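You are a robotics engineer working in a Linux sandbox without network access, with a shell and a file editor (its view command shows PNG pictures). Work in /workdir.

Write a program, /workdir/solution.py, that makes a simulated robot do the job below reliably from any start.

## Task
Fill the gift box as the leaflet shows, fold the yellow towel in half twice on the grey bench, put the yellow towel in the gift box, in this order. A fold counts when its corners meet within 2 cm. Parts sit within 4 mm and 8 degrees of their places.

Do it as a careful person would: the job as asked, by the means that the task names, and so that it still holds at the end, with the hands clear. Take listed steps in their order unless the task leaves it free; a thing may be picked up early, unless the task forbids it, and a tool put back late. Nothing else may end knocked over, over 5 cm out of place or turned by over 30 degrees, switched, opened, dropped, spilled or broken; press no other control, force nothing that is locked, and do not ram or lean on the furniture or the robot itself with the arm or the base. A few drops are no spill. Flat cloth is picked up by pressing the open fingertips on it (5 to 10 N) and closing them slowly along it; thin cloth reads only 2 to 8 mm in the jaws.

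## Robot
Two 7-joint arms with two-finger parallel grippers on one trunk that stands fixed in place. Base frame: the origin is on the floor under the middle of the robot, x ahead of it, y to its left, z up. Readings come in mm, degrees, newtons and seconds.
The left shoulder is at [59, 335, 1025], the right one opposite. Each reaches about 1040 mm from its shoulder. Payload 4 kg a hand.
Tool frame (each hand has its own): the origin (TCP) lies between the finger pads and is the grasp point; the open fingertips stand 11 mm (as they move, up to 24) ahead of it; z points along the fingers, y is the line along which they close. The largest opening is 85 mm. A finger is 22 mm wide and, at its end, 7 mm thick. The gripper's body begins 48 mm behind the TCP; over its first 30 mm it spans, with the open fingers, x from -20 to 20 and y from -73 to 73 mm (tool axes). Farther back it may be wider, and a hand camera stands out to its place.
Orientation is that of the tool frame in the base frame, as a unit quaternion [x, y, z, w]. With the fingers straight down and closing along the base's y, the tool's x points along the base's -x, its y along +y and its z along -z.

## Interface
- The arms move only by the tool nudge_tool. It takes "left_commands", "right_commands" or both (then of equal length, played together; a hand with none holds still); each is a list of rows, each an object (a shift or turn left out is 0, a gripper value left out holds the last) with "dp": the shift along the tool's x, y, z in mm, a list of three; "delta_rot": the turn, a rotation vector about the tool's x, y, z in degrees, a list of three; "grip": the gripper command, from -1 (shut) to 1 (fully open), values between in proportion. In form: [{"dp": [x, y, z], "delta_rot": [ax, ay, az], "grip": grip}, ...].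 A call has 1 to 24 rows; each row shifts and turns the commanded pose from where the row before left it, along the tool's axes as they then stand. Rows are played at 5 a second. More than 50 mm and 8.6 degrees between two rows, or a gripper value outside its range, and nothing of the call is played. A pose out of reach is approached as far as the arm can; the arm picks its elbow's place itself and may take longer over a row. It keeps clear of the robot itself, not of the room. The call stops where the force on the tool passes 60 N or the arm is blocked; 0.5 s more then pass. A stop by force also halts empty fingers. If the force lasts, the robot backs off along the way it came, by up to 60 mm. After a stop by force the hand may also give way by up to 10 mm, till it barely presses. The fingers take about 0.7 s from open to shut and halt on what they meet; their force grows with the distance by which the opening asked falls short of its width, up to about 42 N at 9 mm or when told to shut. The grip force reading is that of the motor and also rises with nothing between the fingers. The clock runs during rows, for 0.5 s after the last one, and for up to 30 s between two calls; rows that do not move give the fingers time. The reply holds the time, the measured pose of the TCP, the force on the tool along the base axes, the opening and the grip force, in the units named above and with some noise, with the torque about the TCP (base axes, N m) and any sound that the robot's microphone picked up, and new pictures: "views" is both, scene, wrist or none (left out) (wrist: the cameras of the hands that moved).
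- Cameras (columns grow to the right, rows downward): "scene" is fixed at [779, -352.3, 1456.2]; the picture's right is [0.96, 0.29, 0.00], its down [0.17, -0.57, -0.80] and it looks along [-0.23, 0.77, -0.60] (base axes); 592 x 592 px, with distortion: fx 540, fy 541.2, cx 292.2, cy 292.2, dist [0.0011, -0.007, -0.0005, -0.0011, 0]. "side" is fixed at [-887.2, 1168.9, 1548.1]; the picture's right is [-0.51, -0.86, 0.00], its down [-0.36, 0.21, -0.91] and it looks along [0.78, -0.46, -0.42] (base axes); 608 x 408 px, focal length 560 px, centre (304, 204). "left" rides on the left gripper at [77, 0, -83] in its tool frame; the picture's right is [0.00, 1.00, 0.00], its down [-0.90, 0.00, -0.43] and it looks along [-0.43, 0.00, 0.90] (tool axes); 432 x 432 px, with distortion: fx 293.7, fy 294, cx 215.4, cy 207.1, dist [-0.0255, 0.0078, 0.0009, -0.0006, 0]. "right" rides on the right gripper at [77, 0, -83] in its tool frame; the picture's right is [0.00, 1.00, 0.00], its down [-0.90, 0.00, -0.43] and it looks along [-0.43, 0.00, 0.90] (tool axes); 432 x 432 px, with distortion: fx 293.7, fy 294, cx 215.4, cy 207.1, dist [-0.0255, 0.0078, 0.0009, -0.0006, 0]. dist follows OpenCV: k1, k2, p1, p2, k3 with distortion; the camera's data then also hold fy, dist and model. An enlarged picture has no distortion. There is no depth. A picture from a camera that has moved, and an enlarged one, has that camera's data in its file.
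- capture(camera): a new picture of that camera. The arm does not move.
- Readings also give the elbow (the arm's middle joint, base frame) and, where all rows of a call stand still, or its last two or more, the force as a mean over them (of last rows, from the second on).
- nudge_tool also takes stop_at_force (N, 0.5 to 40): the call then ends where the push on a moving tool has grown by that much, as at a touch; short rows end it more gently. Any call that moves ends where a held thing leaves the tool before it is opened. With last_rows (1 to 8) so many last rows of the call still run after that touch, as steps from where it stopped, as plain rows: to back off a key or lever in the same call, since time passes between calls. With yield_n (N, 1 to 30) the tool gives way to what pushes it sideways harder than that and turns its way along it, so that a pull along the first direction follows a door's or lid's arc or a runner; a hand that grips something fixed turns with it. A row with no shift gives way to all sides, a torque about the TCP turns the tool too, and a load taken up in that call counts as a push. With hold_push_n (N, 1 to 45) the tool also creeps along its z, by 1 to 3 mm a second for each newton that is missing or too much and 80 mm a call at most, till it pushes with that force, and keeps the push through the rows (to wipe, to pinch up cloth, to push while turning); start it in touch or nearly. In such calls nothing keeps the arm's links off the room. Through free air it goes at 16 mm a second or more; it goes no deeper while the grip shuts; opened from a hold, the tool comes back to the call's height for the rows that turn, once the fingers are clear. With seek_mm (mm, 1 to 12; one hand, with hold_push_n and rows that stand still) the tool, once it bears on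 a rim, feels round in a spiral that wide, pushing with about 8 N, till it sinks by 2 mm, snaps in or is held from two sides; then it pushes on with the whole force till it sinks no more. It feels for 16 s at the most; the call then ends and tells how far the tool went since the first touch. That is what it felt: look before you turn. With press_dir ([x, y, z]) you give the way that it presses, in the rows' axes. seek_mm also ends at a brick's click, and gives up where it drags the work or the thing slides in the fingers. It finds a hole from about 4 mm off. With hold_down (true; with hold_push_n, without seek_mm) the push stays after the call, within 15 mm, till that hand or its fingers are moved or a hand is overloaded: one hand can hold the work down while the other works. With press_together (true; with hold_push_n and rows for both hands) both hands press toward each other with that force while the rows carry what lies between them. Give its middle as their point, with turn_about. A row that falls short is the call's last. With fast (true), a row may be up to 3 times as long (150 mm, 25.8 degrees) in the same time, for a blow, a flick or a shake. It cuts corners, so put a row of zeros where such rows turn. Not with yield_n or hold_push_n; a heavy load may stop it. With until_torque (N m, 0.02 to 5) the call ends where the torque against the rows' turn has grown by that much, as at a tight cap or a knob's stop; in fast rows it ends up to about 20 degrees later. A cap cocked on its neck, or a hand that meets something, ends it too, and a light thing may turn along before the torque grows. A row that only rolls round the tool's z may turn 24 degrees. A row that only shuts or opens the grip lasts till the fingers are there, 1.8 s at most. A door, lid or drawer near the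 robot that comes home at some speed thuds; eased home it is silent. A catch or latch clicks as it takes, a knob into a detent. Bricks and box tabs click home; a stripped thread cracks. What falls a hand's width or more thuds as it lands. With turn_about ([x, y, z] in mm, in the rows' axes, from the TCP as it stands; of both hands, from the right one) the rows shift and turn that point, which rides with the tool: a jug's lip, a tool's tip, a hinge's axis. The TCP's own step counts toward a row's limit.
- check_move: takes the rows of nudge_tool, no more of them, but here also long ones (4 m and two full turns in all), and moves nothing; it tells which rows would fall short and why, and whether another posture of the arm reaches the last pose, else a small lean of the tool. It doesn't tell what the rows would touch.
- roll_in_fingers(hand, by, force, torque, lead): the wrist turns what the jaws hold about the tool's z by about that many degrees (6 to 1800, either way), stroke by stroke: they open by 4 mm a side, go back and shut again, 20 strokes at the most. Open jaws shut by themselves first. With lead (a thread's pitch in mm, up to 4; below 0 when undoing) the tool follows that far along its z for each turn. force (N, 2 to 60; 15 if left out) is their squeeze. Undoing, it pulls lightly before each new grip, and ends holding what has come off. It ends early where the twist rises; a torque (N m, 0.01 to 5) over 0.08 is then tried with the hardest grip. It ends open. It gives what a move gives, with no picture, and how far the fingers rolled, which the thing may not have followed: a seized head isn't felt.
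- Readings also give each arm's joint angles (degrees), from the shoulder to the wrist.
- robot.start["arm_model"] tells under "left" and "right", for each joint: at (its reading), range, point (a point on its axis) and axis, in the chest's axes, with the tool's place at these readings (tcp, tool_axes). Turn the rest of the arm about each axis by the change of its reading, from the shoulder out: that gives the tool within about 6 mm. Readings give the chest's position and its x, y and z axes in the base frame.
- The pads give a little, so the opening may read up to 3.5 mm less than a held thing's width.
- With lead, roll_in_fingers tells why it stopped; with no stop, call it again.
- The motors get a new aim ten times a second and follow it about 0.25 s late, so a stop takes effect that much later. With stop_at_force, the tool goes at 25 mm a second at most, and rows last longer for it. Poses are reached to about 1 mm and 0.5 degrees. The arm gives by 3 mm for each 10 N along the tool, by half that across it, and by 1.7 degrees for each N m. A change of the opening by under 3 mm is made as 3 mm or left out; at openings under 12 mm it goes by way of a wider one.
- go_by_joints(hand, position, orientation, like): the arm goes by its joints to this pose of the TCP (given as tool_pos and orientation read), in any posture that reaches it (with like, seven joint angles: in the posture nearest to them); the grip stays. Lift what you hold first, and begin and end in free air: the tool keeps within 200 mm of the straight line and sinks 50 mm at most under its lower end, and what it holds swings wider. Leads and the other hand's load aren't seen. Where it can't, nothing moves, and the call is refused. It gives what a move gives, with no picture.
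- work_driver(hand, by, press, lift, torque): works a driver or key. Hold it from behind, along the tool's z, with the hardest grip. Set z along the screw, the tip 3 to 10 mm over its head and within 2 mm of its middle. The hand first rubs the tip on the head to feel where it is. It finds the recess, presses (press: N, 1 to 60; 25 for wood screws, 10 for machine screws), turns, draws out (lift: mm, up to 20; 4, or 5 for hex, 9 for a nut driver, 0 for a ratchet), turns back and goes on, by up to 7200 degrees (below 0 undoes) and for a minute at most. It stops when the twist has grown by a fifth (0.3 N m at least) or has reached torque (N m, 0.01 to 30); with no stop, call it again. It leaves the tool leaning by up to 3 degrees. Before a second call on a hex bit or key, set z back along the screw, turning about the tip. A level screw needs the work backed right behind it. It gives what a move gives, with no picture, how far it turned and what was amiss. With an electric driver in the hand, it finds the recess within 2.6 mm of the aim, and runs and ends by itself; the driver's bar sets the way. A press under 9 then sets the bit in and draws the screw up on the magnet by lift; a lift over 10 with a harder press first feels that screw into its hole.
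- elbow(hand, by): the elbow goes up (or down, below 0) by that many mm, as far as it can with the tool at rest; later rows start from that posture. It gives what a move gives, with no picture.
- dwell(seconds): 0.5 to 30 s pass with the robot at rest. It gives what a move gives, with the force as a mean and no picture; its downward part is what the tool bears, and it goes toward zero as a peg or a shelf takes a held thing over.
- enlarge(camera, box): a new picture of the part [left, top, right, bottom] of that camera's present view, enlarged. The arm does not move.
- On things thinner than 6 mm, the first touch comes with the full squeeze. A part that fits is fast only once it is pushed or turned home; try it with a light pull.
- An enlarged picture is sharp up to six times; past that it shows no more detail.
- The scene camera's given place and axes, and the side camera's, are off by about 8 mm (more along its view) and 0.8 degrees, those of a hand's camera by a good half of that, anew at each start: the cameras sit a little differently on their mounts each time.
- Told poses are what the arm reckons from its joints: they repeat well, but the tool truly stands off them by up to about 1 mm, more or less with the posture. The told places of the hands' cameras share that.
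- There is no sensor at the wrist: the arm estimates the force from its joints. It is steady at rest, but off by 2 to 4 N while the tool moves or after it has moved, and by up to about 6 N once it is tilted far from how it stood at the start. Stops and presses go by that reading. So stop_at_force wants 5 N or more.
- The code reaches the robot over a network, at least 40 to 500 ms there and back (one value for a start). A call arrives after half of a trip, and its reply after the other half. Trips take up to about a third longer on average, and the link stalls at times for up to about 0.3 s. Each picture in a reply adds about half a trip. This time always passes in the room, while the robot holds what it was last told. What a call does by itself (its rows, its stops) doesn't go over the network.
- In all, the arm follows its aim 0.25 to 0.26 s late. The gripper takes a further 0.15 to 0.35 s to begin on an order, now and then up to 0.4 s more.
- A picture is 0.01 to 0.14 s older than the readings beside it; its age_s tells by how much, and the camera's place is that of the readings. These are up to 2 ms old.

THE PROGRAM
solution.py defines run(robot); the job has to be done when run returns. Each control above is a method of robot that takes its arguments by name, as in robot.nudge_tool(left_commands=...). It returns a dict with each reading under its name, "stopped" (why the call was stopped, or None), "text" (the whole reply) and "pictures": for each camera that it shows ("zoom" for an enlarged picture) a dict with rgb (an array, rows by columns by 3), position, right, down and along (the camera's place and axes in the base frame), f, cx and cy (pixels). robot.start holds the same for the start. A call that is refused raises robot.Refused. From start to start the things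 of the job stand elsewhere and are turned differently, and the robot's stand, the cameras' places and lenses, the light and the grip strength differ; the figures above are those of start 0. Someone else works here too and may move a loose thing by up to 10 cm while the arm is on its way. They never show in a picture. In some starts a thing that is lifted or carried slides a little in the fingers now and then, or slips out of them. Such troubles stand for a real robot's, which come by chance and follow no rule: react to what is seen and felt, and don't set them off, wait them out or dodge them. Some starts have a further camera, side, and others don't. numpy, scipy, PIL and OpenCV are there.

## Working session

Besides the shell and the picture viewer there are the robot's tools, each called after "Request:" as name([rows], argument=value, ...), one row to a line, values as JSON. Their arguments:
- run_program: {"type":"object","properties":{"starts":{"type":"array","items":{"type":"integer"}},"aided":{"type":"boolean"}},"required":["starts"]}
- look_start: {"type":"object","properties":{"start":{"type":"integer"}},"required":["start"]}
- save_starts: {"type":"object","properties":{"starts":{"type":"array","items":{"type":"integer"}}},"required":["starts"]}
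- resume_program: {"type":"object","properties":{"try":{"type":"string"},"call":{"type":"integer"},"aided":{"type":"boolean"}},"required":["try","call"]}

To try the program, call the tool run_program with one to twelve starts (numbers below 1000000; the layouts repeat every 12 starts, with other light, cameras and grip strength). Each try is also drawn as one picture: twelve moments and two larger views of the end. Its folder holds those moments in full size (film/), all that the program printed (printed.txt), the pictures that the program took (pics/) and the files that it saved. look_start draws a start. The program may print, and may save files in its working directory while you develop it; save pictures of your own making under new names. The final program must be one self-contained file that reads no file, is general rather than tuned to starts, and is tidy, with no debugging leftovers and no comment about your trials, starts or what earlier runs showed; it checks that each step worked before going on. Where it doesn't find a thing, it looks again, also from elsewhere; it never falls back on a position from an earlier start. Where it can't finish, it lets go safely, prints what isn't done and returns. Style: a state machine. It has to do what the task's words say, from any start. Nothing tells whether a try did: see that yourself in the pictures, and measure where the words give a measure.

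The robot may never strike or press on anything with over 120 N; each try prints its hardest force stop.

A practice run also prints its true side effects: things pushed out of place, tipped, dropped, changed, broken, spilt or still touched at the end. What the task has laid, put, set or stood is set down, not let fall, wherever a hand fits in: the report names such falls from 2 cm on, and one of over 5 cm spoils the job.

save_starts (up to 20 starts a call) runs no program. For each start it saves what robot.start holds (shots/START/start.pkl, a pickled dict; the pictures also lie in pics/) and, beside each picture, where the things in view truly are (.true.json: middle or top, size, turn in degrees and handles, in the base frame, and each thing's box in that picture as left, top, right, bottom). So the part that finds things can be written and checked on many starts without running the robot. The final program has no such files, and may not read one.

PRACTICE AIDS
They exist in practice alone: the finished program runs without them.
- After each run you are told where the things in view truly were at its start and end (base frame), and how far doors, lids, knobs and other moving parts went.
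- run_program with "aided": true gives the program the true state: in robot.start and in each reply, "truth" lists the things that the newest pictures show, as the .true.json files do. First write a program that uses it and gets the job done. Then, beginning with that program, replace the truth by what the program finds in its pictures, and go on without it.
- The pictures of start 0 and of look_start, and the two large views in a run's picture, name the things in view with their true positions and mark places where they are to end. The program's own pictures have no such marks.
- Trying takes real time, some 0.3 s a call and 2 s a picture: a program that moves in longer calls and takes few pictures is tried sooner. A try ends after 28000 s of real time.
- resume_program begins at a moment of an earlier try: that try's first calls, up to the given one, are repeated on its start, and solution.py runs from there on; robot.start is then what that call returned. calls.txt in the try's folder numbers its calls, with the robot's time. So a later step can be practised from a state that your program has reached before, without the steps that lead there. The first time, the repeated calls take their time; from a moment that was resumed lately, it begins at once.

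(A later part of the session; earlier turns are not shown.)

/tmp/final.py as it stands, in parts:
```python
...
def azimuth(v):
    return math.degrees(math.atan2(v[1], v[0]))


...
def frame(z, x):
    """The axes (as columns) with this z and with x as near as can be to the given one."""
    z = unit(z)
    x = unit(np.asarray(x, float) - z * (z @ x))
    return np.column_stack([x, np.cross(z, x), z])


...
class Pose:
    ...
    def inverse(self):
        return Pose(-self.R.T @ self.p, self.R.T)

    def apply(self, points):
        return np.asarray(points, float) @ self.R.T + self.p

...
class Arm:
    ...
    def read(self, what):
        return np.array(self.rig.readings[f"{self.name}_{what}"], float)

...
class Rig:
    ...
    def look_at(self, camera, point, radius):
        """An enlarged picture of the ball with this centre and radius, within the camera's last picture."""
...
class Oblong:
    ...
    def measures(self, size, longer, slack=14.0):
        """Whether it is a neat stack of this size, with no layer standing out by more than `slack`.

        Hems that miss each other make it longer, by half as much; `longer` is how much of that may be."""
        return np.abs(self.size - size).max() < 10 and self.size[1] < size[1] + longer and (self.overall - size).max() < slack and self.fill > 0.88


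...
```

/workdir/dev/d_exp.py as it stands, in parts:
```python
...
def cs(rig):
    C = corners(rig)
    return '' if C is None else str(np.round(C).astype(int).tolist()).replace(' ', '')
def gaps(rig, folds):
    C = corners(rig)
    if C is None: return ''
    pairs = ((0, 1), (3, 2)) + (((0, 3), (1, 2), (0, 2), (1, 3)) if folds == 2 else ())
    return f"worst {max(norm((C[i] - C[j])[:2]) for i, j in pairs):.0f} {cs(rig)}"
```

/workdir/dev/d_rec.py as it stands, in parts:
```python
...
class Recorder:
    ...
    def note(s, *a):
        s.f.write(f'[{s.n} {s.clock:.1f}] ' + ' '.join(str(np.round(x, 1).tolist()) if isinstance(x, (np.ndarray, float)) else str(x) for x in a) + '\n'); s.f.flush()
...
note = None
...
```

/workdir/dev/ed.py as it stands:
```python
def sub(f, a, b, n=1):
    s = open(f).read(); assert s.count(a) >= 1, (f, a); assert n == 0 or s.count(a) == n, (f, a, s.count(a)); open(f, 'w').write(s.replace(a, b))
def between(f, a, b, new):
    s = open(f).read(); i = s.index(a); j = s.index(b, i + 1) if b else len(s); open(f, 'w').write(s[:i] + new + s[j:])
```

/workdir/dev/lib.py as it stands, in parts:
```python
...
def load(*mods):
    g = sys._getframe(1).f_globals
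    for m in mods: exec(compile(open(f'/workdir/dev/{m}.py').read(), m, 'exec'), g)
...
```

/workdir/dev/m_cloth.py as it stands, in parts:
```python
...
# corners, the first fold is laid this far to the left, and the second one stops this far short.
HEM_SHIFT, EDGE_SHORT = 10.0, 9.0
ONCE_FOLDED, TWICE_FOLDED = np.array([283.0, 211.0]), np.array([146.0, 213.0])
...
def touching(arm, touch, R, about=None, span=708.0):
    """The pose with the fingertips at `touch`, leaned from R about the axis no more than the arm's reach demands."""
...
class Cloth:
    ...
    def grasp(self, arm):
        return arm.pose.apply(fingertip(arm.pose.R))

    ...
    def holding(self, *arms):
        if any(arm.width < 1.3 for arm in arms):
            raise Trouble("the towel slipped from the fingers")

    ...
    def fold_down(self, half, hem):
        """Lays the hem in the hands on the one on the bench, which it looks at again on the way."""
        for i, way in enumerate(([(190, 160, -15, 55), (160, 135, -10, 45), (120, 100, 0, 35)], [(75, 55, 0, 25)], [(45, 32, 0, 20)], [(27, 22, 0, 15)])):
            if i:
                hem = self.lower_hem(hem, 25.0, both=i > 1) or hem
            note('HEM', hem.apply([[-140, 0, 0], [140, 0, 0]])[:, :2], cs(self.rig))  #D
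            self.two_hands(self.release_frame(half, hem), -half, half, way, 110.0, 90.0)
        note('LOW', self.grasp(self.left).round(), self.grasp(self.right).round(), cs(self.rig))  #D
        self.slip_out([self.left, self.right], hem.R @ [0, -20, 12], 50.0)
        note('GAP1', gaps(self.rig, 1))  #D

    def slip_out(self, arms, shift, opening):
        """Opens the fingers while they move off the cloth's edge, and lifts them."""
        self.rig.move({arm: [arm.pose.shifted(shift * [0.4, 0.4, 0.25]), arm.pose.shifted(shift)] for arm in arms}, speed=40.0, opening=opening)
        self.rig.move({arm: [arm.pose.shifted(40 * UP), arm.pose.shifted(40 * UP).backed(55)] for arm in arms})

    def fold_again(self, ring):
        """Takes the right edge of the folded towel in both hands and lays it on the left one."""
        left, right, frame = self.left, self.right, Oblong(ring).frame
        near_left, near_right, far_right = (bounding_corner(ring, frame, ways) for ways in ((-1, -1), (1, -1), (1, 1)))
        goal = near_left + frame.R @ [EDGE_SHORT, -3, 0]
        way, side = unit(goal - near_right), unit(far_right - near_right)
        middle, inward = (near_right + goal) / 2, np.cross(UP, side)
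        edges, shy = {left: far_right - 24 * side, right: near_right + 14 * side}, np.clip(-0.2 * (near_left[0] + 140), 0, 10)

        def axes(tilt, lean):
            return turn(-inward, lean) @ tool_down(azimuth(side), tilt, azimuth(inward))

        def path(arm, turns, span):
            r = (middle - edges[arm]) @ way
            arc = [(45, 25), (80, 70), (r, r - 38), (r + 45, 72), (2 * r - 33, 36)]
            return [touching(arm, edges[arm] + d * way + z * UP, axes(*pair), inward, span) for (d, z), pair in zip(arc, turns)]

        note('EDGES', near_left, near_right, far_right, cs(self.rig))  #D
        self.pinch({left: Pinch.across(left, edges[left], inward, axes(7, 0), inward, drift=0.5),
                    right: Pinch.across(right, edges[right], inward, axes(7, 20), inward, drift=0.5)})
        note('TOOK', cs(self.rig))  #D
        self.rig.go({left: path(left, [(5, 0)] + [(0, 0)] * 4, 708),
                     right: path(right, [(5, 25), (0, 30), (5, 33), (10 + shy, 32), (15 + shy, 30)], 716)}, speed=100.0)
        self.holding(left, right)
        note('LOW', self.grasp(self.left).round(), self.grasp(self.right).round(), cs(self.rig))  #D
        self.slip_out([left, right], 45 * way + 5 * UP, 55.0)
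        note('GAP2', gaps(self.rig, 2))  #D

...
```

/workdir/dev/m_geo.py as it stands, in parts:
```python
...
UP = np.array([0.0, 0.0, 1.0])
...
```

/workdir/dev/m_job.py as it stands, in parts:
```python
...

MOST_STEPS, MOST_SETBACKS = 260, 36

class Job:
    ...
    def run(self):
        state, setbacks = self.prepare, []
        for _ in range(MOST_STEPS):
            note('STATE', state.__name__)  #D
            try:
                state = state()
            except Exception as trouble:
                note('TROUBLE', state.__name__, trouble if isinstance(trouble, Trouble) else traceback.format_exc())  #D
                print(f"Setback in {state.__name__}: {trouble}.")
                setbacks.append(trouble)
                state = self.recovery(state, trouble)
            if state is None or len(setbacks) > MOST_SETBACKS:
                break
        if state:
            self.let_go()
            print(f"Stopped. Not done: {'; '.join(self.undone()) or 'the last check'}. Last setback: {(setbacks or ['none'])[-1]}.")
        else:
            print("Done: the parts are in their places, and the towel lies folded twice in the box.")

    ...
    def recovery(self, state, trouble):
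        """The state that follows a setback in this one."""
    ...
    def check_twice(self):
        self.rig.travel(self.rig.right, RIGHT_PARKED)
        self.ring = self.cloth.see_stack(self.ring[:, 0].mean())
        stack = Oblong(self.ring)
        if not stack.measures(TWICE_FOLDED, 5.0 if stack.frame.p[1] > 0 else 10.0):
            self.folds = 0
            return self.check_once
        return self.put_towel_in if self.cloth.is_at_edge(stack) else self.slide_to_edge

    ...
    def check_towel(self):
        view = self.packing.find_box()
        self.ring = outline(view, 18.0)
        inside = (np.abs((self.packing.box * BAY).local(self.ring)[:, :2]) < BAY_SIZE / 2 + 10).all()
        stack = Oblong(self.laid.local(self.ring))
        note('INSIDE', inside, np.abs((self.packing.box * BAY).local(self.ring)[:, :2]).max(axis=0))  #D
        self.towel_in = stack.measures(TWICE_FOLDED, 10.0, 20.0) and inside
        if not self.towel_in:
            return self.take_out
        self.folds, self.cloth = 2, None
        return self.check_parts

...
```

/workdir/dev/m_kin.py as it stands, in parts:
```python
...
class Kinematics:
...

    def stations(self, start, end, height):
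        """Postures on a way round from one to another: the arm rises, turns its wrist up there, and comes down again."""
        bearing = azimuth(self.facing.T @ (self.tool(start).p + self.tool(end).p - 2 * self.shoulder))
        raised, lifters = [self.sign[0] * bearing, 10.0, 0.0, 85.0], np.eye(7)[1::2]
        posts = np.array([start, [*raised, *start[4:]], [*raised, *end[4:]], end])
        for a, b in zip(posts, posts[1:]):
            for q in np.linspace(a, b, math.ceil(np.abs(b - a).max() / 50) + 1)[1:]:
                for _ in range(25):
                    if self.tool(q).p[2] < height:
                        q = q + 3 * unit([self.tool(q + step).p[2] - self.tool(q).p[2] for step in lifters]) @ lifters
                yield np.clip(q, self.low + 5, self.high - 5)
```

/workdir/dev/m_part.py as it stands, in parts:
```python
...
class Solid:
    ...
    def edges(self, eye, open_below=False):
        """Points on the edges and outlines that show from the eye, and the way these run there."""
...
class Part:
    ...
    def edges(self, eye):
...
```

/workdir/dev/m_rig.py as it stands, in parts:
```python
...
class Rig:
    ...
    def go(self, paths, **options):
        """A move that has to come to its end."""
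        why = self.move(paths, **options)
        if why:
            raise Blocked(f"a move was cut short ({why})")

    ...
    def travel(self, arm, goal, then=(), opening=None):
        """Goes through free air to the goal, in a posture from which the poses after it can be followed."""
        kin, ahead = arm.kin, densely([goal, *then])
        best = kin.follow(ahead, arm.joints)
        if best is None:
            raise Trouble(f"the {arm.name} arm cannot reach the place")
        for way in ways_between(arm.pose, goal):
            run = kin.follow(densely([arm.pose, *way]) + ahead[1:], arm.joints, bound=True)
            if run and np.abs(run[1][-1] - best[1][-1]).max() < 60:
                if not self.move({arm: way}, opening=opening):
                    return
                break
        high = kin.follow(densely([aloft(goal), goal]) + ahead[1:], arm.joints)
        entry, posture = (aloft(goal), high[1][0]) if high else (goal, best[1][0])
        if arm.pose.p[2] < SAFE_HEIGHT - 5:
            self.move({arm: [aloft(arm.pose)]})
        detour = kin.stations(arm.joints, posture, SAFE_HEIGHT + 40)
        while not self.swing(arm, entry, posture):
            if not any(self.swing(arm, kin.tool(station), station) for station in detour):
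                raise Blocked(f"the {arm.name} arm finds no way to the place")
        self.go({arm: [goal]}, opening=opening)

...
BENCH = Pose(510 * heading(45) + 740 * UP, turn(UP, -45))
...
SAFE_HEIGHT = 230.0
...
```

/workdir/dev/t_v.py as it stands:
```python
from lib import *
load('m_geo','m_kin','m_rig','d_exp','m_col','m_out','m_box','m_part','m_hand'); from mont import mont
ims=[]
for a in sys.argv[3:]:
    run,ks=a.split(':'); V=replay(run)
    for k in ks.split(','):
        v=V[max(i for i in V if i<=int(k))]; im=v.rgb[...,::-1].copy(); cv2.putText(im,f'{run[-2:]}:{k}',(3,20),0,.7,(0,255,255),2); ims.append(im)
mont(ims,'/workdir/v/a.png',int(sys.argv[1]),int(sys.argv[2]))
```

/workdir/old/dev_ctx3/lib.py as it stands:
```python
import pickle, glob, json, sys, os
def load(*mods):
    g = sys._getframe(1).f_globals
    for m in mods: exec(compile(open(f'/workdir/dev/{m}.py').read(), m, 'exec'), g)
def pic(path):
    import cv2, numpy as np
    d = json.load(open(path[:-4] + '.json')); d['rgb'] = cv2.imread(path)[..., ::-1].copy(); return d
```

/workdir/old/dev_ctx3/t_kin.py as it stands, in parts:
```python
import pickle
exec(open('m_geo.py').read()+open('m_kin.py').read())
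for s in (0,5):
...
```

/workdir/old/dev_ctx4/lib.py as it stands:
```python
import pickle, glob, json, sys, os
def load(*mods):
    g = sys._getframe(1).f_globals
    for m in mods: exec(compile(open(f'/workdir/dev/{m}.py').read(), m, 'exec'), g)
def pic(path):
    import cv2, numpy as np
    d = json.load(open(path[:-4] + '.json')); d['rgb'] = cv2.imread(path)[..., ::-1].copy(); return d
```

```bash
cd /workdir/dev; python3 - <<'E'
from ed import *
sub('m_kin.py','''    def stations(self, start, end, height):
        """Postures on a way round from one to another: the arm rises, turns its wrist up there, and comes down again."""''','''    def stations(self, start, end, height, pitch, bend):
        """Postures on a way round from one to another: the arm rises, turns its wrist up there, and comes down again."""''')
sub('m_kin.py','[self.sign[0] * bearing, 10.0, 0.0, 85.0]','[self.sign[0] * bearing, pitch, 0.0, bend]')
sub('m_rig.py','''        detour = kin.stations(arm.joints, posture, SAFE_HEIGHT + 40)
''','''        detour = (q for raised in ((10.0, 85.0), (-15.0, 115.0)) for q in kin.stations(arm.joints, posture, SAFE_HEIGHT + 40, *raised))
''')
sub('m_cloth.py','''([(190, 160, -15, 55), (160, 135, -10, 45), (120, 100, 0, 35)], [(75, 55, 0, 25)], [(45, 32, 0, 20)], [(27, 22, 0, 15)])''','''([(190, 160, -15, 55), (160, 135, -10, 45), (120, 108, 0, 35)], [(75, 66, 0, 25)], [(45, 40, 0, 20)], [(27, 22, 0, 15)])''')
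between('m_cloth.py','''        def path(arm, turns, span):''','''        note('EDGES',''','''        def on_arc(arm, step):
            """A grip that reads thin holds the flap nearer its edge, and has to go farther."""
            r, more = (middle - edges[arm]) @ way, np.interp(arm.width, [4.2, 5.4], [12, 0])
            d, z = [(45, 25), (80, 70), (r, r - 38), (r + 45 + more / 2, 72 + more / 2), (2 * r - 33 + more, 36)][step]
            turns = [(5, 25), (0, 30), (5, 33), (10 + shy, 32), (15 + shy, 30)] if arm is right else [(5, 0)] + [(0, 0)] * 4
            return touching(arm, edges[arm] + d * way + z * UP, axes(*turns[step]), inward, 716 if arm is right else 708)

''')
between('m_cloth.py','''        self.rig.go({left: path(left''','''        note('LOW', self.grasp(self.left).round(), self.grasp(self.right).round(), cs(self.rig))  #D
        self.slip_out([left''','''        for steps in ((0, 1, 2), (3,), (4,), (4,)):
            self.rig.go({arm: [on_arc(arm, step) for step in steps] for arm in (left, right)}, speed=100.0)
            note('ARC', left.width, right.width, cs(self.rig))  #D
            self.holding(left, right)
''')
E
sed -n '/def fold_again/,/GAP2/p' m_cloth.py; cat ed.py
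```

```text
    def fold_again(self, ring):
        """Takes the right edge of the folded towel in both hands and lays it on the left one."""
        left, right, frame = self.left, self.right, Oblong(ring).frame
        near_left, near_right, far_right = (bounding_corner(ring, frame, ways) for ways in ((-1, -1), (1, -1), (1, 1)))
        goal = near_left + frame.R @ [EDGE_SHORT, -3, 0]
        way, side = unit(goal - near_right), unit(far_right - near_right)
        middle, inward = (near_right + goal) / 2, np.cross(UP, side)
        edges, shy = {left: far_right - 24 * side, right: near_right + 14 * side}, np.clip(-0.2 * (near_left[0] + 140), 0, 10)

        def axes(tilt, lean):
            return turn(-inward, lean) @ tool_down(azimuth(side), tilt, azimuth(inward))

        def on_arc(arm, step):
            """A grip that reads thin holds the flap nearer its edge, and has to go farther."""
            r, more = (middle - edges[arm]) @ way, np.interp(arm.width, [4.2, 5.4], [12, 0])
            d, z = [(45, 25), (80, 70), (r, r - 38), (r + 45 + more / 2, 72 + more / 2), (2 * r - 33 + more, 36)][step]
            turns = [(5, 25), (0, 30), (5, 33), (10 + shy, 32), (15 + shy, 30)] if arm is right else [(5, 0)] + [(0, 0)] * 4
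            return touching(arm, edges[arm] + d * way + z * UP, axes(*turns[step]), inward, 716 if arm is right else 708)

        note('EDGES', near_left, near_right, far_right, cs(self.rig))  #D
        self.pinch({left: Pinch.across(left, edges[left], inward, axes(7, 0), inward, drift=0.5),
                    right: Pinch.across(right, edges[right], inward, axes(7, 20), inward, drift=0.5)})
        note('TOOK', cs(self.rig))  #D
        for steps in ((0, 1, 2), (3,), (4,), (4,)):
            self.rig.go({arm: [on_arc(arm, step) for step in steps] for arm in (left, right)}, speed=100.0)
            note('ARC', left.width, right.width, cs(self.rig))  #D
            self.holding(left, right)
        note('LOW', self.grasp(self.left).round(), self.grasp(self.right).round(), cs(self.rig))  #D
        self.slip_out([left, right], 45 * way + 5 * UP, 55.0)
        note('GAP2', gaps(self.rig, 2))  #D
def sub(f, a, b, n=1):
    s = open(f).read(); assert s.count(a) >= 1, (f, a); assert n == 0 or s.count(a) == n, (f, a, s.count(a)); open(f, 'w').write(s.replace(a, b))
def between(f, a, b, new):
    s = open(f).read(); i = s.index(a); j = s.index(b, i + 1) if b else len(s); open(f, 'w').write(s[:i] + new + s[j:])
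```

```bash
cd /workdir/dev; python3 - <<'E'
import pickle,re,glob,numpy as np
for d in sorted(glob.glob('/workdir/runs/04[5-9]_*')):
    try: txt=open(d+'/log.txt').read(); log=pickle.load(open(d+'/log.pkl','rb'))
    except Exception: continue
    L=txt.split('\n')
    for i,l in enumerate(L):
        if 'GAP2 worst' in l:
            prev=[x for x in L[:i] if ' TOOK ' in x or ' LOW ' in x or 'EDGES' in x][-3:]
            ks=[int(x[1:].split()[0]) for x in prev]
            e=np.array(eval(prev[0][prev[0].rindex('[['):])); C=np.array(eval(l[l.rindex('[['):]))
            lf=list(np.argsort(e[:,0])[:2]); rt=list(np.argsort(e[:,0])[2:]); o=np.argsort(C[:,2]); LL,UL=[j for j in o if j in lf]; UR,LR=[j for j in o if j in rt]
            print(d[-12:],'L',[log[k][2]['left_width'] for k in ks[1:]],'R',[log[k][2]['right_width'] for k in ks[1:]],'rel UL: LL',(C[LL]-C[UL])[:2],'UR',(C[UR]-C[UL])[:2],'LR',(C[LR]-C[UL])[:2], l.split()[4])
E
```

```text
/047_start72 L [7.5, 7.5] R [7.2, 5.2] rel UL: LL [3 5] UR [-3  0] LR [14  5] 17
/047_start73 L [7.1, 6.8] R [6.1, 6.1] rel UL: LL [ 9 -3] UR [-1 -8] LR [12  8] 21
/047_start78 L [7.6, 7.3] R [6.5, 5.9] rel UL: LL [ 5 -1] UR [  0 -13] LR [14  0] 19
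/047_start80 L [7.7, 7.3] R [7.3, 6.4] rel UL: LL [ 5 -2] UR [-5 -1] LR [ 9 -7] 15
/047_start81 L [6.8, 6.8] R [6.5, 6.0] rel UL: LL [ 5 -3] UR [-2 -6] LR [10  0] 14
/047_start82 L [7.7, 6.7] R [7.2, 6.5] rel UL: LL [ 7 -5] UR [-3 -6] LR [12 -1] 16
/048_start89 L [7.1, 7.1] R [7.1, 6.4] rel UL: LL [ 5 -2] UR [-3 -4] LR [10 -3] 13
/048_start91 L [8.8, 8.8] R [6.5, 6.0] rel UL: LL [7 1] UR [-2 -3] LR [13  1] 15
049_start108 L [7.2, 6.8] R [4.8, 4.3] rel UL: LL [14 -7] UR [17 -4] LR [27 -3] 28
049_start109 L [6.8, 6.4] R [6.8, 6.4] rel UL: LL [3 3] UR [-8 -1] LR [5 3] 14
049_start110 L [10.8, 10.8] R [8.5, 5.9] rel UL: LL [6 3] UR [-1 -5] LR [17  3] 20
049_start111 L [7.3, 6.9] R [7.6, 6.9] rel UL: LL [11 -4] UR [ 2 -2] LR [13 -4] 13
049_start112 L [8.8, 8.5] R [7.2, 6.4] rel UL: LL [7 3] UR [ 0 -6] LR [15 -4] 15
049_start113 L [7.4, 7.0] R [7.0, 6.6] rel UL: LL [7 4] UR [ 1 -5] LR [14 -3] 14
049_start115 L [6.7, 6.3] R [7.8, 6.7] rel UL: LL [ 7 -5] UR [ -1 -11] LR [ 12 -13] 18
049_start116 L [6.7, 6.7] R [6.7, 4.8] rel UL: LL [ 2 13] UR [ 2 -5] LR [17 11] 22
049_start117 L [7.6, 7.2] R [7.9, 6.8] rel UL: LL [ 7 -1] UR [-11  -5] LR [ 4 -6] 19
049_start118 L [7.1, 6.8] R [6.8, 4.1] rel UL: LL [10 -4] UR [ 7 -4] LR [26 -1] 25
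049_start119 L [6.4, 6.4] R [6.8, 6.0] rel UL: LL [ 9 -1] UR [-1 -5] LR [14 -5] 14
```

```bash
cd /workdir/dev; python3 - <<'E'
from ed import *
sub('m_cloth.py','HEM_SHIFT, EDGE_SHORT = 10.0, 9.0','HEM_SHIFT, EDGE_SHORT = 11.0, 8.0')
sub('m_job.py','''        if not stack.measures(TWICE_FOLDED, 5.0 if stack.frame.p[1] > 0 else 10.0):
''','''        self.rig.look_at("left", stack.frame.apply([15, 28, 8]), 48); note('ZOOM2', stack.frame.p, azimuth(stack.frame.R[:, 0]), gaps(self.rig, 2))  #D
        overhangs = stack.frame.p[1] < 0
        if not stack.measures(TWICE_FOLDED + [0, 5 * overhangs], 10.0 if overhangs else 5.0):
''')
sub('m_job.py','''        note('INSIDE',''','''        self.rig.look_at("left", (self.laid * stack.frame).apply([15, 28, 8]), 48); note('ZOOM3', (self.laid * stack.frame).p, azimuth((self.laid * stack.frame).R[:, 0]), gaps(self.rig, 2))  #D
        note('INSIDE',''')
sub('m_job.py','MOST_STEPS, MOST_SETBACKS = 260, 36','MOST_STEPS, MOST_SETBACKS, MOST_IN_A_ROW = 260, 36, 9')
sub('m_job.py','state, setbacks = self.prepare, []','state, setbacks, in_a_row = self.prepare, [], 0')
sub('m_job.py','''                state = state()
''','''                state, in_a_row = state(), 0
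''')
sub('m_job.py','''                state = self.recovery(state, trouble)
            if state is None or len(setbacks) > MOST_SETBACKS:''','''                state, in_a_row = self.recovery(state, trouble), in_a_row + 1
            if state is None or len(setbacks) > MOST_SETBACKS or in_a_row > MOST_IN_A_ROW:''')
E
cat d_lim.py; ./lo 049_start116 186 222 150 'SEEBOX' | head -40
```

```text
REAL_LIMIT = 3500
[186 229.2] HOLD 0.32 [0.2,0,0.3] 0 False
[186 229.2] HOLD 0.38 [0.2,0,0.8] 0 False
[186 229.2] HOLD 0.56 [0.3,0,0.7] 0.4 True
[186 229.2] HELD prior err[0.5,-0.5,-0.8] tilt 0.4/1 fit err[0.4,-0.4,-1.5] tilt 0.5/1
[191 235.4] IN (0,0) [-0.3,0,19.5] [0.8,1,1.9]
[195 237.4] HOLD 0.50 [0.2,0,0.1] 0 True
[195 237.4] HOLD 0.50 [0.3,0,0] 0 False
[195 237.4] HOLD 0.57 [0.3,0.1,0.1] 0.1 True
[195 237.4] HELD prior err[0.6,0.3,-1.6] tilt 0.2/1 fit err[0.3,0.4,-1.8] tilt 0.3/1
[197 240.5] IN (0,0) [-0.1,0.7,20] [-0.5,0.6,1]
[201 242.6] HOLD 0.58 [-0.1,0,0.1] 0 True
[201 242.6] HOLD 0.58 [-0.2,0,0.2] 0 False
[201 242.6] HOLD 0.60 [-0.1,0.1,0.2] 0.1 False
[201 242.6] HELD prior err[-0,-0.1,-2.2] tilt 0.2/1 fit err[0.1,-0,-2.3] tilt 0.2/1
[203 245.8] IN (1.5,0) [1.6,-0.5,19.7] [-1.2,1.2,0.1]
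[207 247.8] HOLD 0.47 [0.1,0,0.1] 0 True
[207 247.8] HOLD 0.52 [0.2,0,0.1] 0 True
[207 247.8] HOLD 0.57 [0.2,0,0.1] 0.1 True
[207 247.8] HELD prior err[0.3,-0,-1.6] tilt 0.2/0 fit err[0.2,0,-1.7] tilt 0.1/0
[209 251.1] IN (-1.5,0) [-1.3,0.1,20.1] [-0.8,0.9,2.2]
[213 253.2] HOLD 0.58 [-0.1,0,0.1] 0 True
[213 253.2] HOLD 0.56 [-0.1,0.1,0.1] 0 False
[213 253.2] HOLD 0.58 [-0.1,0.1,0.1] 0.2 False
[213 253.2] HELD prior err[0.3,0.5,-2.1] tilt 0.3/1 fit err[0.4,0.5,-2.1] tilt 0.3/1
[215 256.4] IN (0,1.4) [-0.1,1.5,19.8] [-0.4,0.5,1]
[219 258.5] HOLD 0.48 [0.1,0,0.1] 0 True
[219 258.5] HOLD 0.53 [0.1,0,0.1] 0 True
[219 258.5] HOLD 0.59 [0.1,0.1,0.1] 0.2 True
[219 258.5] HELD prior err[0.5,0.4,-1.1] tilt 0.1/0 fit err[0.4,0.4,-1.3] tilt 0.3/0
[221 261.7] IN (0,-1.4) [0.6,-1.5,19.4] [0.6,0.4,0.6]
```

```bash
cd /workdir/dev; ./lo 049_start116 165 186 150 'HOLD' | head -12;  ./lo 049_start116 277 310 150 'HOLD' | head -30; python3 t_v.py 3 500 049_start116:184,193,195,283,285,290
```

```text
[168 204.6] HELD prior err[1.1,-0.5,-3.1] tilt 0.2/0 fit err[0.5,-0.4,-3.1] tilt 1.6/0
[170 209.4] ASIDE [-0.1,0.2,-1.5] [-0.6,2.8,3]
[176 216.6] TAKE pink cost 1.7 tilt -15 down 32 open 42 edges 0.44 [1.5,1.1,0] err[1.6,1.2,-1] tilt 0.2/0
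[181 223.1] GRIP 19.7 for 20 18.5 [-0.5,2.3,-1.1] [0.2,-0.4,-0.3]
[185 229.2] SEEBOX 0.80 of 154 [-5.9,2.4,0] -3.7
[186 229.2] HELD prior err[0.5,-0.5,-0.8] tilt 0.4/1 fit err[0.4,-0.4,-1.5] tilt 0.5/1
[277 312.8] FINDBOX [(0.93,205),(0.05,222),(0.08,101),(0.89,205)]
[277 312.8] BOX [347.6,205.9,0] -2.1
[280 317.8] SEEBOX 0.47 of 152 [-3.3,-1.3,0] -9.8
[281 317.8] HELD prior err[-0.5,0.8,-4] tilt 0.2/5 fit err[0.8,0.8,-1.4] tilt 2.5/5
[284 321.2] SEEBOX 0.42 of 118 [-5.1,-0.5,0] -7.2
[286 324] IN (0,0) [-0.1,0.1,19.2] [-0.9,0.5,1.6]
[289 326.1] SEEBOX 0.40 of 113 [-4.5,-0.5,0] -6.6
[290 326.1] HELD prior err[0.9,1.2,-0.4] tilt 0.1/2 fit err[1.1,1.3,-0.7] tilt 2.7/2
[292 329.1] IN (0,0) [-0.2,0.8,20.6] [-0.4,1.4,2.6]
[295 331.2] SEEBOX 0.40 of 113 [-5.8,-0.4,0] -6.7
[296 331.2] HELD prior err[-0.2,0.6,-1.5] tilt 0.4/5 fit err[0,0.7,-1.3] tilt 1.5/5
[298 334.3] IN (1.5,0) [2.4,0.2,19.4] [1.1,0.1,2.2]
[301 336.4] SEEBOX 0.44 of 112 [-5.4,-0.3,0] -6.8
[302 336.4] HELD prior err[1.1,0.7,-1.2] tilt 0.4/3 fit err[0.5,0.8,-1.3] tilt 0.4/3
[304 339.4] IN (-1.5,0) [-1.4,0.5,20.2] [-0.1,1.3,3]
[307 341.4] SEEBOX 0.32 of 115 [-5.3,-0.5,0] -6.8
[308 341.4] HELD prior err[-0,0.5,-1.5] tilt 0.3/3 fit err[0.2,0.6,-1.6] tilt 0.2/3
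[310 344.6] IN (0,1.4) [0.7,1.7,20] [-1.3,-0.5,1.6]
```

View /workdir/v/a.png

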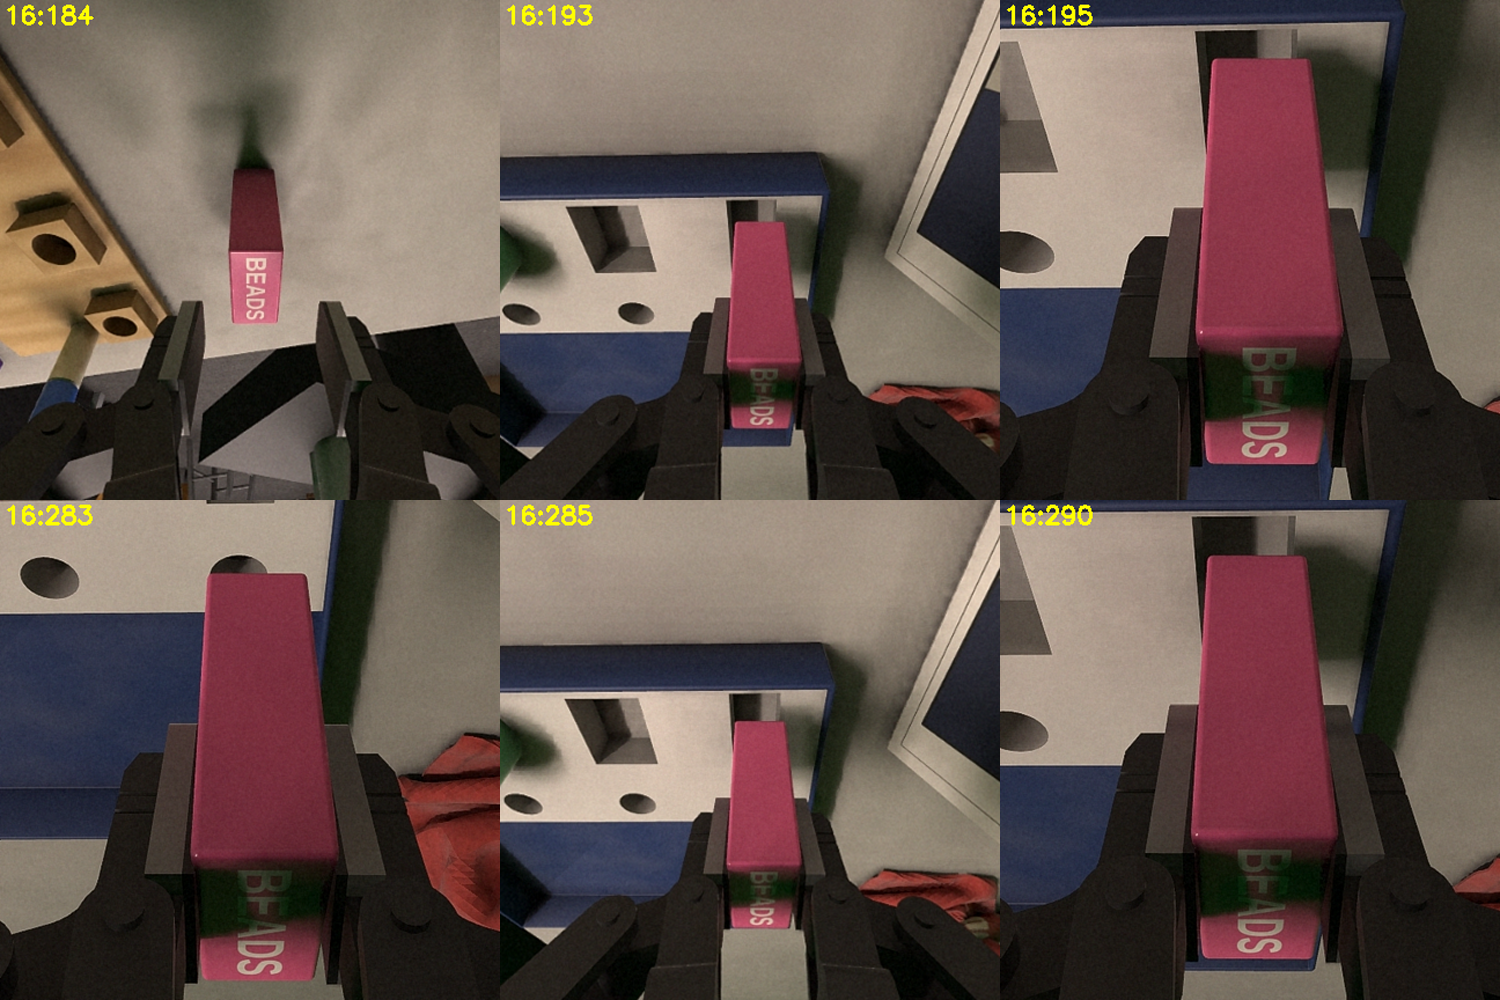

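```bash
cd /workdir/dev; ./lo 049_start116 1 560 130 | grep 'SEEBOX\| BOX\|IN (\|SITS\|TAKE\|TROUBLE' | awk '{k=$3; if (k=="IN") {printf " |IN %s %s", $4, $5} else if (k=="SEEBOX") {printf " |S %s %s %s %s", $4,$6,$7,$8} else printf "\n%s", $0}' | cut -c1-900; python3 - <<'E'
from lib import *
load('m_geo','m_kin','m_rig')
log=pickle.load(open('/workdir/runs/049_start116/log.pkl','rb')); last=None
for c,(n,a,r) in enumerate(log):
    t=[t for t in r.get('truth',[]) if t['name']=='gift box' and 'centre' in t]
    if t:
        s=(BENCH.inverse().apply(t[0]['centre']).round().tolist(), t[0]['yaw']+45)
        if s!=last: print(c,s); last=s
E
```

```text
[4 10] BOX [353.8,201.2,0] -1.5
[82 102.1] TAKE green cost 2.3 tilt 0 down 20 open 65 edges 0.45 [3.4,-2.5,0] err[-0.5,-0.5,0.7] tilt 14.6/14 |S 0.67 254 [1.2,-3.1,0] -0.6 |S 0.57 175 [0.8,-0.6,0] -0.1 |IN (0,0) [-0.5,-0,21] |S 0.52 170 [0.3,-0.3,0] -0.1 |IN (0,0) [-0.6,-0.1,19.9] |S 0.56 170 [0.1,0.1,0] 0.8 |IN (1.5,0) [-1.6,-0.6,20.6] |S 0.59 172 [-0.1,0,0] 0.1 |IN (-1.5,0) [0.4,0.6,20.1] |S 0.55 164 [0,-0,0] -0.3 |IN (0,1.4) [0.2,-1.2,19.8] |S 0.59 167 [-0.1,1.1,0] 0.7 |IN (0,-1.4) [-0.7,1.5,0.8] |S 0.78 239 [-0.8,-0.5,0] -1.6
[131 152.1] SITS green [0.87,0.71] [0.2,0.1,-1.8] 1.1
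[135 157.8] TAKE orange cost 1 tilt 0 down 32 open 64 edges 0.37 [0.7,-0.6,0] err[0.9,2.8,0] tilt 0/0 |S 0.72 123 [1.9,0.8,0] 0.1 |S 0.78 91 [1,-0.7,0] -1.7 |IN (0,0) [-0.4,0.3,0.9] |S 1.00 103 [-1,-0.1,0] 1.8
[154 183.3] SITS orange [0.65,0.48] [-0.2,0,-1.7] 2.5
[158 192.4] TAKE pink cost 5.5 tilt -45 down 32 open 66 edges 0.40 [-2.6,1.7,0] err[-1.5,2,0] tilt 90/90
[176 216.6] TAKE pink cost 1.7 tilt -15 down 32 open 42 edges 0.44 [1.5,1.1,0] err[1.6,1.2,-1] tilt 0.2/0 |S 0.80 154 [-5.9,2.4,0] -3.7 |S 0.60 115 [-0.5,0.3,0] 0.1 |IN (0,0) [-0.3,0,19.5] |S 0.56 114 [-0.1,-0.2,0] 0.4 |IN (0,0) [-0.1,0.7,20] |S 0.58 110 [-0.6,-0.3,0] -5.3 |IN (1.5,0) [1.6,-0.5,19.7] |S 0.63 115 [0.5,0.3,0] 4.7 |IN (-1.5,0) [-1.3,0.1,20.1] |S 0.56 111 [-0.3,0.1,0] 0 |IN (0,1.4) [-0.1,1.5,19.8] |S 0.63 110 [0.3,-0,0] 0.6 |IN (0,-1.4) [0.6,-1.5,19.4] |S 0.52 115 [-0.1,0.3,0] -0.1 |IN (3,0) [3.5,0.4,21.2] |S 0.45 113 [-0.1,-0,0] -0.2 |IN (-3,0) [-3.1,0.1,21.6] |S 0.57 111 [-0,-0.4,0] 0.1 |IN (1.8,1.5) [2.1,1.6,17.8] |S 0.52 112 [-0,0.2,0] 0 |IN (-1.8,-1.5) [-1.7,-1.5,20.1] |S 0.47 119 [-0.2,0,0] 0.3 |IN (1.8,-1.5) [1.8,-1.6,17.3] |S 0.50 116 [-0.4,-0,0] -0.1 |IN (-1.8,1.5) [-2.1,1.4,20.1] |S 0.48 113 [-0.4,0,0] -0.2 |IN (4.5,0) [4.6,-0.1,18] |S 0.50 116 [0,0,0] 0 |IN (-4.5,
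[274 308.8] TROUBLE put_in the bead box does not go into its pocket
[277 312.8] BOX [347.6,205.9,0] -2.1 |S 0.47 152 [-3.3,-1.3,0] -9.8 |S 0.42 118 [-5.1,-0.5,0] -7.2 |IN (0,0) [-0.1,0.1,19.2] |S 0.40 113 [-4.5,-0.5,0] -6.6 |IN (0,0) [-0.2,0.8,20.6] |S 0.40 113 [-5.8,-0.4,0] -6.7 |IN (1.5,0) [2.4,0.2,19.4] |S 0.44 112 [-5.4,-0.3,0] -6.8 |IN (-1.5,0) [-1.4,0.5,20.2] |S 0.32 115 [-5.3,-0.5,0] -6.8 |IN (0,1.4) [0.7,1.7,20] |S 0.35 110 [-5,-2,0] -16.6 |IN (0,-1.4) [-0.4,-1.5,18.6] |S 0.35 113 [-5.3,-0.9,0] -9 |IN (3,0) [3.2,-0.6,19.6] |S 0.41 113 [-4.7,-0.2,0] -6.1 |IN (-3,0) [-3.3,0.5,22.5] |S 0.38 115 [-6.4,-0.9,0] -10.8 |IN (1.8,1.5) [2.5,2,20] |S 0.40 116 [-6,-0.5,0] -9.2 |IN (-1.8,-1.5) [-1.3,-0.7,3] |S 0.47 131 [-3.7,-0.4,0] -4.4
[344 375.1] SITS pink [0.93,0.86] [0.8,-0,4.3] 7.7
[364 402.5] TAKE purple cost 5.2 tilt 45 down 20 open 62 edges 0.37 [2.4,-0.4,0] err[-1.5,2.8,0] tilt 90/90 |S 0.92 51 [1.7,-1.3,0] 1.6 |S 0.86 64 [1.2,-0.4,0] -1.1 |IN (0,0) [-0.3,-0.1,11.1] |S 0.95 56 [-1.2,1.8,0] 0.5
[383 427.9] SITS purple [1,1] [-0.1,0.3,5] 2.6
[387 433.6] TAKE blue cost 0.8 tilt 0 down 32 open 41 edges 0.38 [3.5,-1.3,0] err[0.4,2,0] tilt 0/0 |S 0.66 137 [1.6,-1.2,0] -3.8 |S 0.54 104 [0.7,-0.9,0] -0.6 |IN (0,0) [-0.4,0.5,0.1] |S 0.78 116 [-1.1,0,0] 0.1
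[406 458.8] SITS blue [0.98,0.84] [0.3,-0.3,-0.3] 1.9
[410 463.6] TAKE red cost 0.7 tilt 0 down 32 open 41 edges 0.42 [-0.2,-0.2,0] err[0.4,1.8,0] tilt 0/0 |S 0.76 78 [1.4,0.8,0] 1 |S 0.72 46 [1.4,-1.9,0] -2.2 |IN (0,0) [0.2,-0.1,20] |S 0.70 40 [-0.3,-0.1,0] 0.7 |IN (0,0) [-0.1,0.5,20] |S 0.68 40 [-0.4,-0.1,0] 0.8 |IN (1.5,0) [-0.8,-1.1,19.7] |S 0.72 40 [-0.3,-0.1,0] 0.7 |IN (-1.5,0) [0.6,0.5,19.9] |S 0.88 32 [-0.2,-0.3,0] 0.9 |IN (0,1.4) [0.9,-0.8,20.2] |S 0.68 38 [-0.4,-0.3,0] 1 |IN (0,-1.4) [-0.8,1.1,19.6] |S 0.75 40 [-0.4,-0.1,0] 0.2 |IN (3,0) [-1.9,-1.7,20.4] |S 0.67 42 [-0.4,0.1,0] 1.2 |IN (-3,0) [1.3,2,19.6] |S 0.88 33 [-0.3,-0.2,0] 1 |IN (1.8,1.5) [-0,-1.8,20.5] |S 0.72 39 [-0.4,1.6,0] 2 |IN (-1.8,-1.5) [-0.2,2.4,0.5] |S 0.95 58 [-1.2,0.2,0] 0.8
[483 535.1] SITS red [0.91,0.59] [-0.2,0,0.3] 1.3
[487 541.1] TAKE teal cost 1.6 tilt -15 down 32 open 41 edges 0.37 [1.7,-1.8,0] err[-0.5,2.1,0] tilt 0/0 |S 0.95 74 [-6.5,0.8,0] 0.5 |S 0.73 56 [0.4,-0.6,0] 2.1 |IN (0,0) [0.3,0.8,0.2] |S 0.91 46 [-1,1.5,0] 1.5
[507 570.3] SITS teal [0.99,0.95] [-0.1,0.1,-1.5] 0.4
[512 578.7] TAKE black cost 0.7 tilt 0 down 32 open 41 edges 0.44 [-0.6,-1.2,0] err[0.9,1.9,0] tilt 0/0 |S 0.73 75 [4.2,-0.4,0] -2.1 |S 0.00 57 [0,0,0] -0
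[525 594.9] TROUBLE put_in the box is not where it was
[529 600.1] BOX [346.7,206.9,0] -2 |S 0.72 65 [2,-1.1,0] 0.4 |S 0.36 44 [0.2,-0.9,0] -10.6 |IN (0,0) [0.5,0.2,0.1] |S 0.65 55 [-0.2,0.9,0] -3
[542 615.8] SITS black [0.12,0] [0.6,0,0.1] 3.2
[545 618.9] BOX [346.4,206.7,0] -2
[545 618.9] SITS green [0.99,0.94] [-0,0.6,-0.8] 2.3
[545 618.9] SITS orange [0.95,0.82] [-0.2,0.2,-2.5] 3.4
[545 618.9] SITS pink [0.99,0.86] [0.4,0.4,4.9] 4.1
[545 618.9] SITS purple [0.97,0.91] [-0.3,-0,6.1] 1.7
[545 618.9] SITS blue [0.99,0.95] [0.3,-0.9,-0.4] 1.2
[545 618.9] SITS red [0.97,0.82] [0.2,-0.3,0.9] 0.4
[545 618.9] SITS teal [0.98,0.92] [0.2,0.1,1.2] 0.6
[545 618.9] SITS black [0.16,0.03] [0.2,1,5.3] 4.7
[557 645.1] TROUBLE take_ends the fingers did not get hold of the towel
0 ([348.0, 204.0, 18.0], -1.0)
103 ([349.0, 203.0, 18.0], -1.0)
127 ([348.0, 204.0, 18.0], -1.0)
150 ([349.0, 203.0, 18.0], -1.0)
334 ([348.0, 204.0, 18.0], -1.0)
379 ([349.0, 205.0, 18.0], -1.0)
479 ([348.0, 204.0, 18.0], -1.0)
503 ([347.0, 205.0, 18.0], -1.0)
```

```bash
cd /workdir/dev; ./lg 049 ' CALIB' 150 | grep -v '==' ; for s in 108 109 110 111 112 113 114 115 116 117 118 119; do echo -n "$s IN:$(grep -c '] IN (' /workdir/runs/049_start$s/log.txt) "; done; echo; cat m_box.py | sed -n '1,119p'
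```

```text
[19 31.5] CALIB [0.77,0.71,0.85,0.83,0.74] [339.1,193.3,-0.2] 78 [1.6,2.5,0.9] [-2.4,-1.4,1.3]
[19 30.9] CALIB [0.99,0.98,0.98,0.54,1] [423.9,174.9,-1.3] -1.2 [6,1.4,2.4] [1.1,-1.8,6.4]
[19 33.2] CALIB [0.98,0.97,1,0.61,1] [333.8,182.9,-0.1] 174.2 [2.5,5.2,1.4] [-1.5,-3.1,0.3]
[19 30.9] CALIB [0.87,0.93,0.99,0.78,0.99] [380.7,196.1,0.7] 65 [-1.8,-0.3,-2.8] [2.6,-4.4,9.3]
[19 31.7] CALIB [0.9,0.98,0.99,0.93,1] [269.1,195.6,-0.3] 108.4 [-1.3,4.3,7.8] [0.3,0.9,-4.5]
[19 28.7] CALIB [0.93,0.89,1,0.85,0.96] [377.2,208.1,-0.3] -171.2 [-1.3,-1.4,-2.4] [-2.3,-1.8,1.8]
[19 29.6] CALIB [0.94,0.85,0.99,0.72,0.98] [405.4,201.1,0.3] 19.8 [1.7,0.3,1] [0.1,1.5,3.6]
[19 33.5] CALIB [0.76,0.93,0.98,0.75,0.97] [423.9,198.8,0.8] 66.1 [0.5,-2.1,-3.8] [2.7,2,0.9]
[19 29] CALIB [0.99,0.84,0.96,0.74,0.75] [348.5,205,-1.4] -2.1 [0.7,-8.1,4.8] [-3.4,-10.5,6.1]
[19 30.8] CALIB [0.98,0.95,0.99,0.7,0.99] [376.5,201.9,0.1] 150.6 [2.5,-0.7,-3] [-4.7,0.3,1.5]
[19 31.5] CALIB [0.94,0.99,1,0.73,1] [401.6,231.1,-0.1] 90.4 [-2.4,-2.2,-5.9] [0.4,-5.5,-2.9]
[19 34.3] CALIB [1,0.98,0.96,0.65,1] [395.9,197,-0.3] -19.3 [-1,-1.2,2.1] [1.2,0.3,-5.4]
108 IN:8 109 IN:9 110 IN:9 111 IN:15 112 IN:8 113 IN:17 114 IN:7 115 IN:11 116 IN:45 117 IN:9 118 IN:14 119 IN:8 


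# ---------------------------------------------------------------- seeing the gift box

BOX = np.array([290.0, 270.0, 36.0])
INSERT_TOP, INSERT_EDGE, POCKET_DEPTH = 34.0, -43.8, 20.0
BAY, BAY_SIZE = Pose([49.0, 0.0, 4.0]), np.array([182.0, 260.0])
# Each part's pocket in the box's frame: x, y and its length and width (or diameter), as the leaflet shows them.
POCKETS = {"pink": (-117.0, 101.5, 45.0, 21.1), "purple": (-117.0, 36.5, 41.2, 31.2),
           "green": (-117.0, -32.5, 44.0), "orange": (-117.0, -100.5, 39.0),
           "teal": (-62.1, 100.5, 20.0), "black": (-62.1, 33.5, 20.0), "blue": (-62.1, -33.5, 20.0), "red": (-62.1, -100.5, 20.0)}


def insert_edges():
    """Points on the edges of the insert's top, the way to their dark side, and how far each can be trusted."""
    edges = []
    for x, y, *size in POCKETS.values():
        middle = np.array([x, y, INSERT_TOP])
        if len(size) == 1:
            edges += [(middle + heading(a) * size[0] / 2, -heading(a), 1.0) for a in range(0, 360, 15)]
            continue
        for k in range(4):
            out, half = size[k % 2] / 2, size[1 - k % 2] / 2 - 3
            edges += [(middle + heading(90 * k) * out + heading(90 * k + 90) * t, -heading(90 * k), 1.0) for t in np.linspace(-half, half, 7)]
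    for y in np.linspace(-125, 125, 30):
        edges += [([INSERT_EDGE, y, INSERT_TOP], heading(0), 1.0), ([-142.3, y, INSERT_TOP], heading(180), 0.1)]
    for x in np.linspace(-135, -50, 12):
        edges += [([x, 132.0, INSERT_TOP], heading(90), 0.1), ([x, -132.0, INSERT_TOP], heading(-90), 0.1)]
    return [np.array(column) for column in zip(*edges)]


EDGE_POINTS, EDGE_WAYS, EDGE_TRUST = insert_edges()


def edge_hits(view, box, reach):
    """Where the picture steps from light to dark near each of the insert's edge points, and which of them are clear."""
    points, ways = box.apply(EDGE_POINTS), EDGE_WAYS @ box.R.T
    t, step = np.linspace(-reach - 2, reach + 2, 45, retstep=True)
    pixels = view.project(points[:, None] + t[:, None] * ways[:, None])
    colour = sample(balanced(view), pixels)
    grey, rows = colour.mean(axis=2), np.arange(len(points))
    fall = -ndimage.gaussian_filter1d(grey, 0.5 / step, axis=1, order=1) / step
    i = fall[:, 2:-2].argmax(axis=1) + 2
    a, b, c = fall[rows, i - 1], fall[rows, i], fall[rows, i + 1]
    shift = t[i] + step * np.clip((a - c) / (2 * (a - 2 * b + c) - 1e-6), -1, 1)
    light = colour[rows, np.maximum(i - int(1.5 / step), 0)]
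    clear = (b > 4) & view.inside(pixels, 2).all(axis=1) & (np.ptp(light, axis=1) < 0.2 * light.max(axis=1))
    clear &= light.mean(axis=1) > 0.65 * np.percentile(light.mean(axis=1), 80)
    return view.project(points + shift[:, None] * ways), clear


def fit_box(views, box, in_view, calibrate=False, reaches=(8.0, 4.0, 2.0, 1.2)):
    """The box's pose from the insert's edges, the share of the edge points in view that agree with it, and their number.

    in_view(view, box) tells which edge points show. With `calibrate` the camera's mount and the box's height are fitted too."""
    mount, spread = views[0].mount, np.array([4.0, 4.0, 4.0, 0.008, 0.008, 0.008])
    for reach in reaches:
        shown = [in_view(view, box) for view in views]
        hits = [(pixels, clear & shows) for shows, (pixels, clear) in zip(shown, (edge_hits(view, box, reach) for view in views))]
        trust = np.concatenate([EDGE_TRUST[clear] for _, clear in hits])

        def moved(x):
            return box.nudged(np.array([x[0], x[1], x[3] if calibrate else 0.0, 0, 0, x[2] / 100]))

        def misses(x):
            if calibrate:
                mount[:] = x[4:] * spread
            pose = moved(x)
            return np.concatenate([((pose.local(view.on_level(pixels[clear], pose.p[2] + INSERT_TOP)) - EDGE_POINTS[clear])
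                                    * EDGE_WAYS[clear]).sum(axis=1) for view, (pixels, clear) in zip(views, hits)])

        start = np.r_[np.zeros(4), mount / spread] if calibrate else np.zeros(3)
        x = optimize.least_squares(lambda x: np.r_[misses(x) * np.sqrt(trust), 0.01 * x[:4], 0.2 * x[4:]], start,
                                   loss="cauchy", f_scale=reach / 5, ftol=1e-4).x
        agreeing = int((np.abs(misses(x)) < np.where(trust == 1, 0.6, 1.2)).sum())
        box = moved(x)
    return box, agreeing / max(np.sum(shown), 1), int(np.sum(shown))


def box_pattern(seated, x, y):
    """What the box looks like from above, in the channels navy and light."""
    within = (np.abs(x) < BOX[0] / 2) & (np.abs(y) < BOX[1] / 2)
    around = (np.abs(x) < BOX[0] / 2 + 12) & (np.abs(y) < BOX[1] / 2 + 12) & ~within
    insert, pockets = within & (x < INSERT_EDGE), np.zeros(x.shape, bool)
    for px, py, *size in (POCKETS[part.colour] for part in PARTS if part not in seated):
        pockets |= (np.abs(x - px) < 0.45 * size[0]) & (np.abs(y - py) < 0.45 * size[-1])
    return np.dstack([0.5 * within - insert - 0.3 * around, insert - 3.0 * pockets - 0.5 * (around & (x < INSERT_EDGE))])


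def seat(part):
    """Where the part sits when it is in, in the box's frame."""
    x, y, *_ = POCKETS[part.colour]
    return Pose([x, y, INSERT_TOP - POCKET_DEPTH + part.solid.half[2]])


def filling_scores(view, seated, p, R, fine):
    """How much of their own colours these parts cover, above their pockets' rims, with the box at each of these places."""
    total = 0.0
    for part in seated:
        (points, areas), middle = part.skins[fine], seat(part).apply(part.lift * UP)
        shown = points[:, 2] + middle[2] > INSERT_TOP
        total += coverage(view, evidence(view, part), (points[shown], areas[shown]), p + R @ middle, R)[0]
    return total


def find_box(view, in_view, seated, last=None):
    """The pose of the box with these parts in it, from one picture; None if it is not there."""
    image = np.dstack([2 * tint(view, "navy") - 1, np.clip((shades(view)[2] - 1.0) / 0.15, -1, 1)])
    poses = [pose for _, pose in flat_matches(view, image, INSERT_TOP, functools.partial(box_pattern, seated), 3)] + ([last] if last else [])
    if len(seated) >= 4:
        score, box = max((settle(functools.partial(filling_scores, view, seated), pose, (12, 12, 0), (0, 0, 3), 12) for pose in poses),
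                         key=lambda fit: fit[0])
        fitted, share, count = fit_box([view], box, in_view, reaches=(3.0, 2.0, 1.5))
        note('FINDBOX', round(score), box.p, azimuth(box.R[:, 0]), f'{share:.2f}', count)  #D
        return None if score < 300 * len(seated) else fitted if share > 0.5 and norm(fitted.p - box.p) < 4 else box
    fits = [fit_box([view], pose, in_view, reaches=(10.0, 8.0, 4.0, 2.0, 1.5)) for pose in poses]
    note('FINDBOX', [(round(float(f[1]), 2), f[2]) for f in fits])  #D
    box, share, count = max(fits, key=lambda fit: fit[1] * fit[2])
    return box if share > 0.24 and count > 40 else None
```

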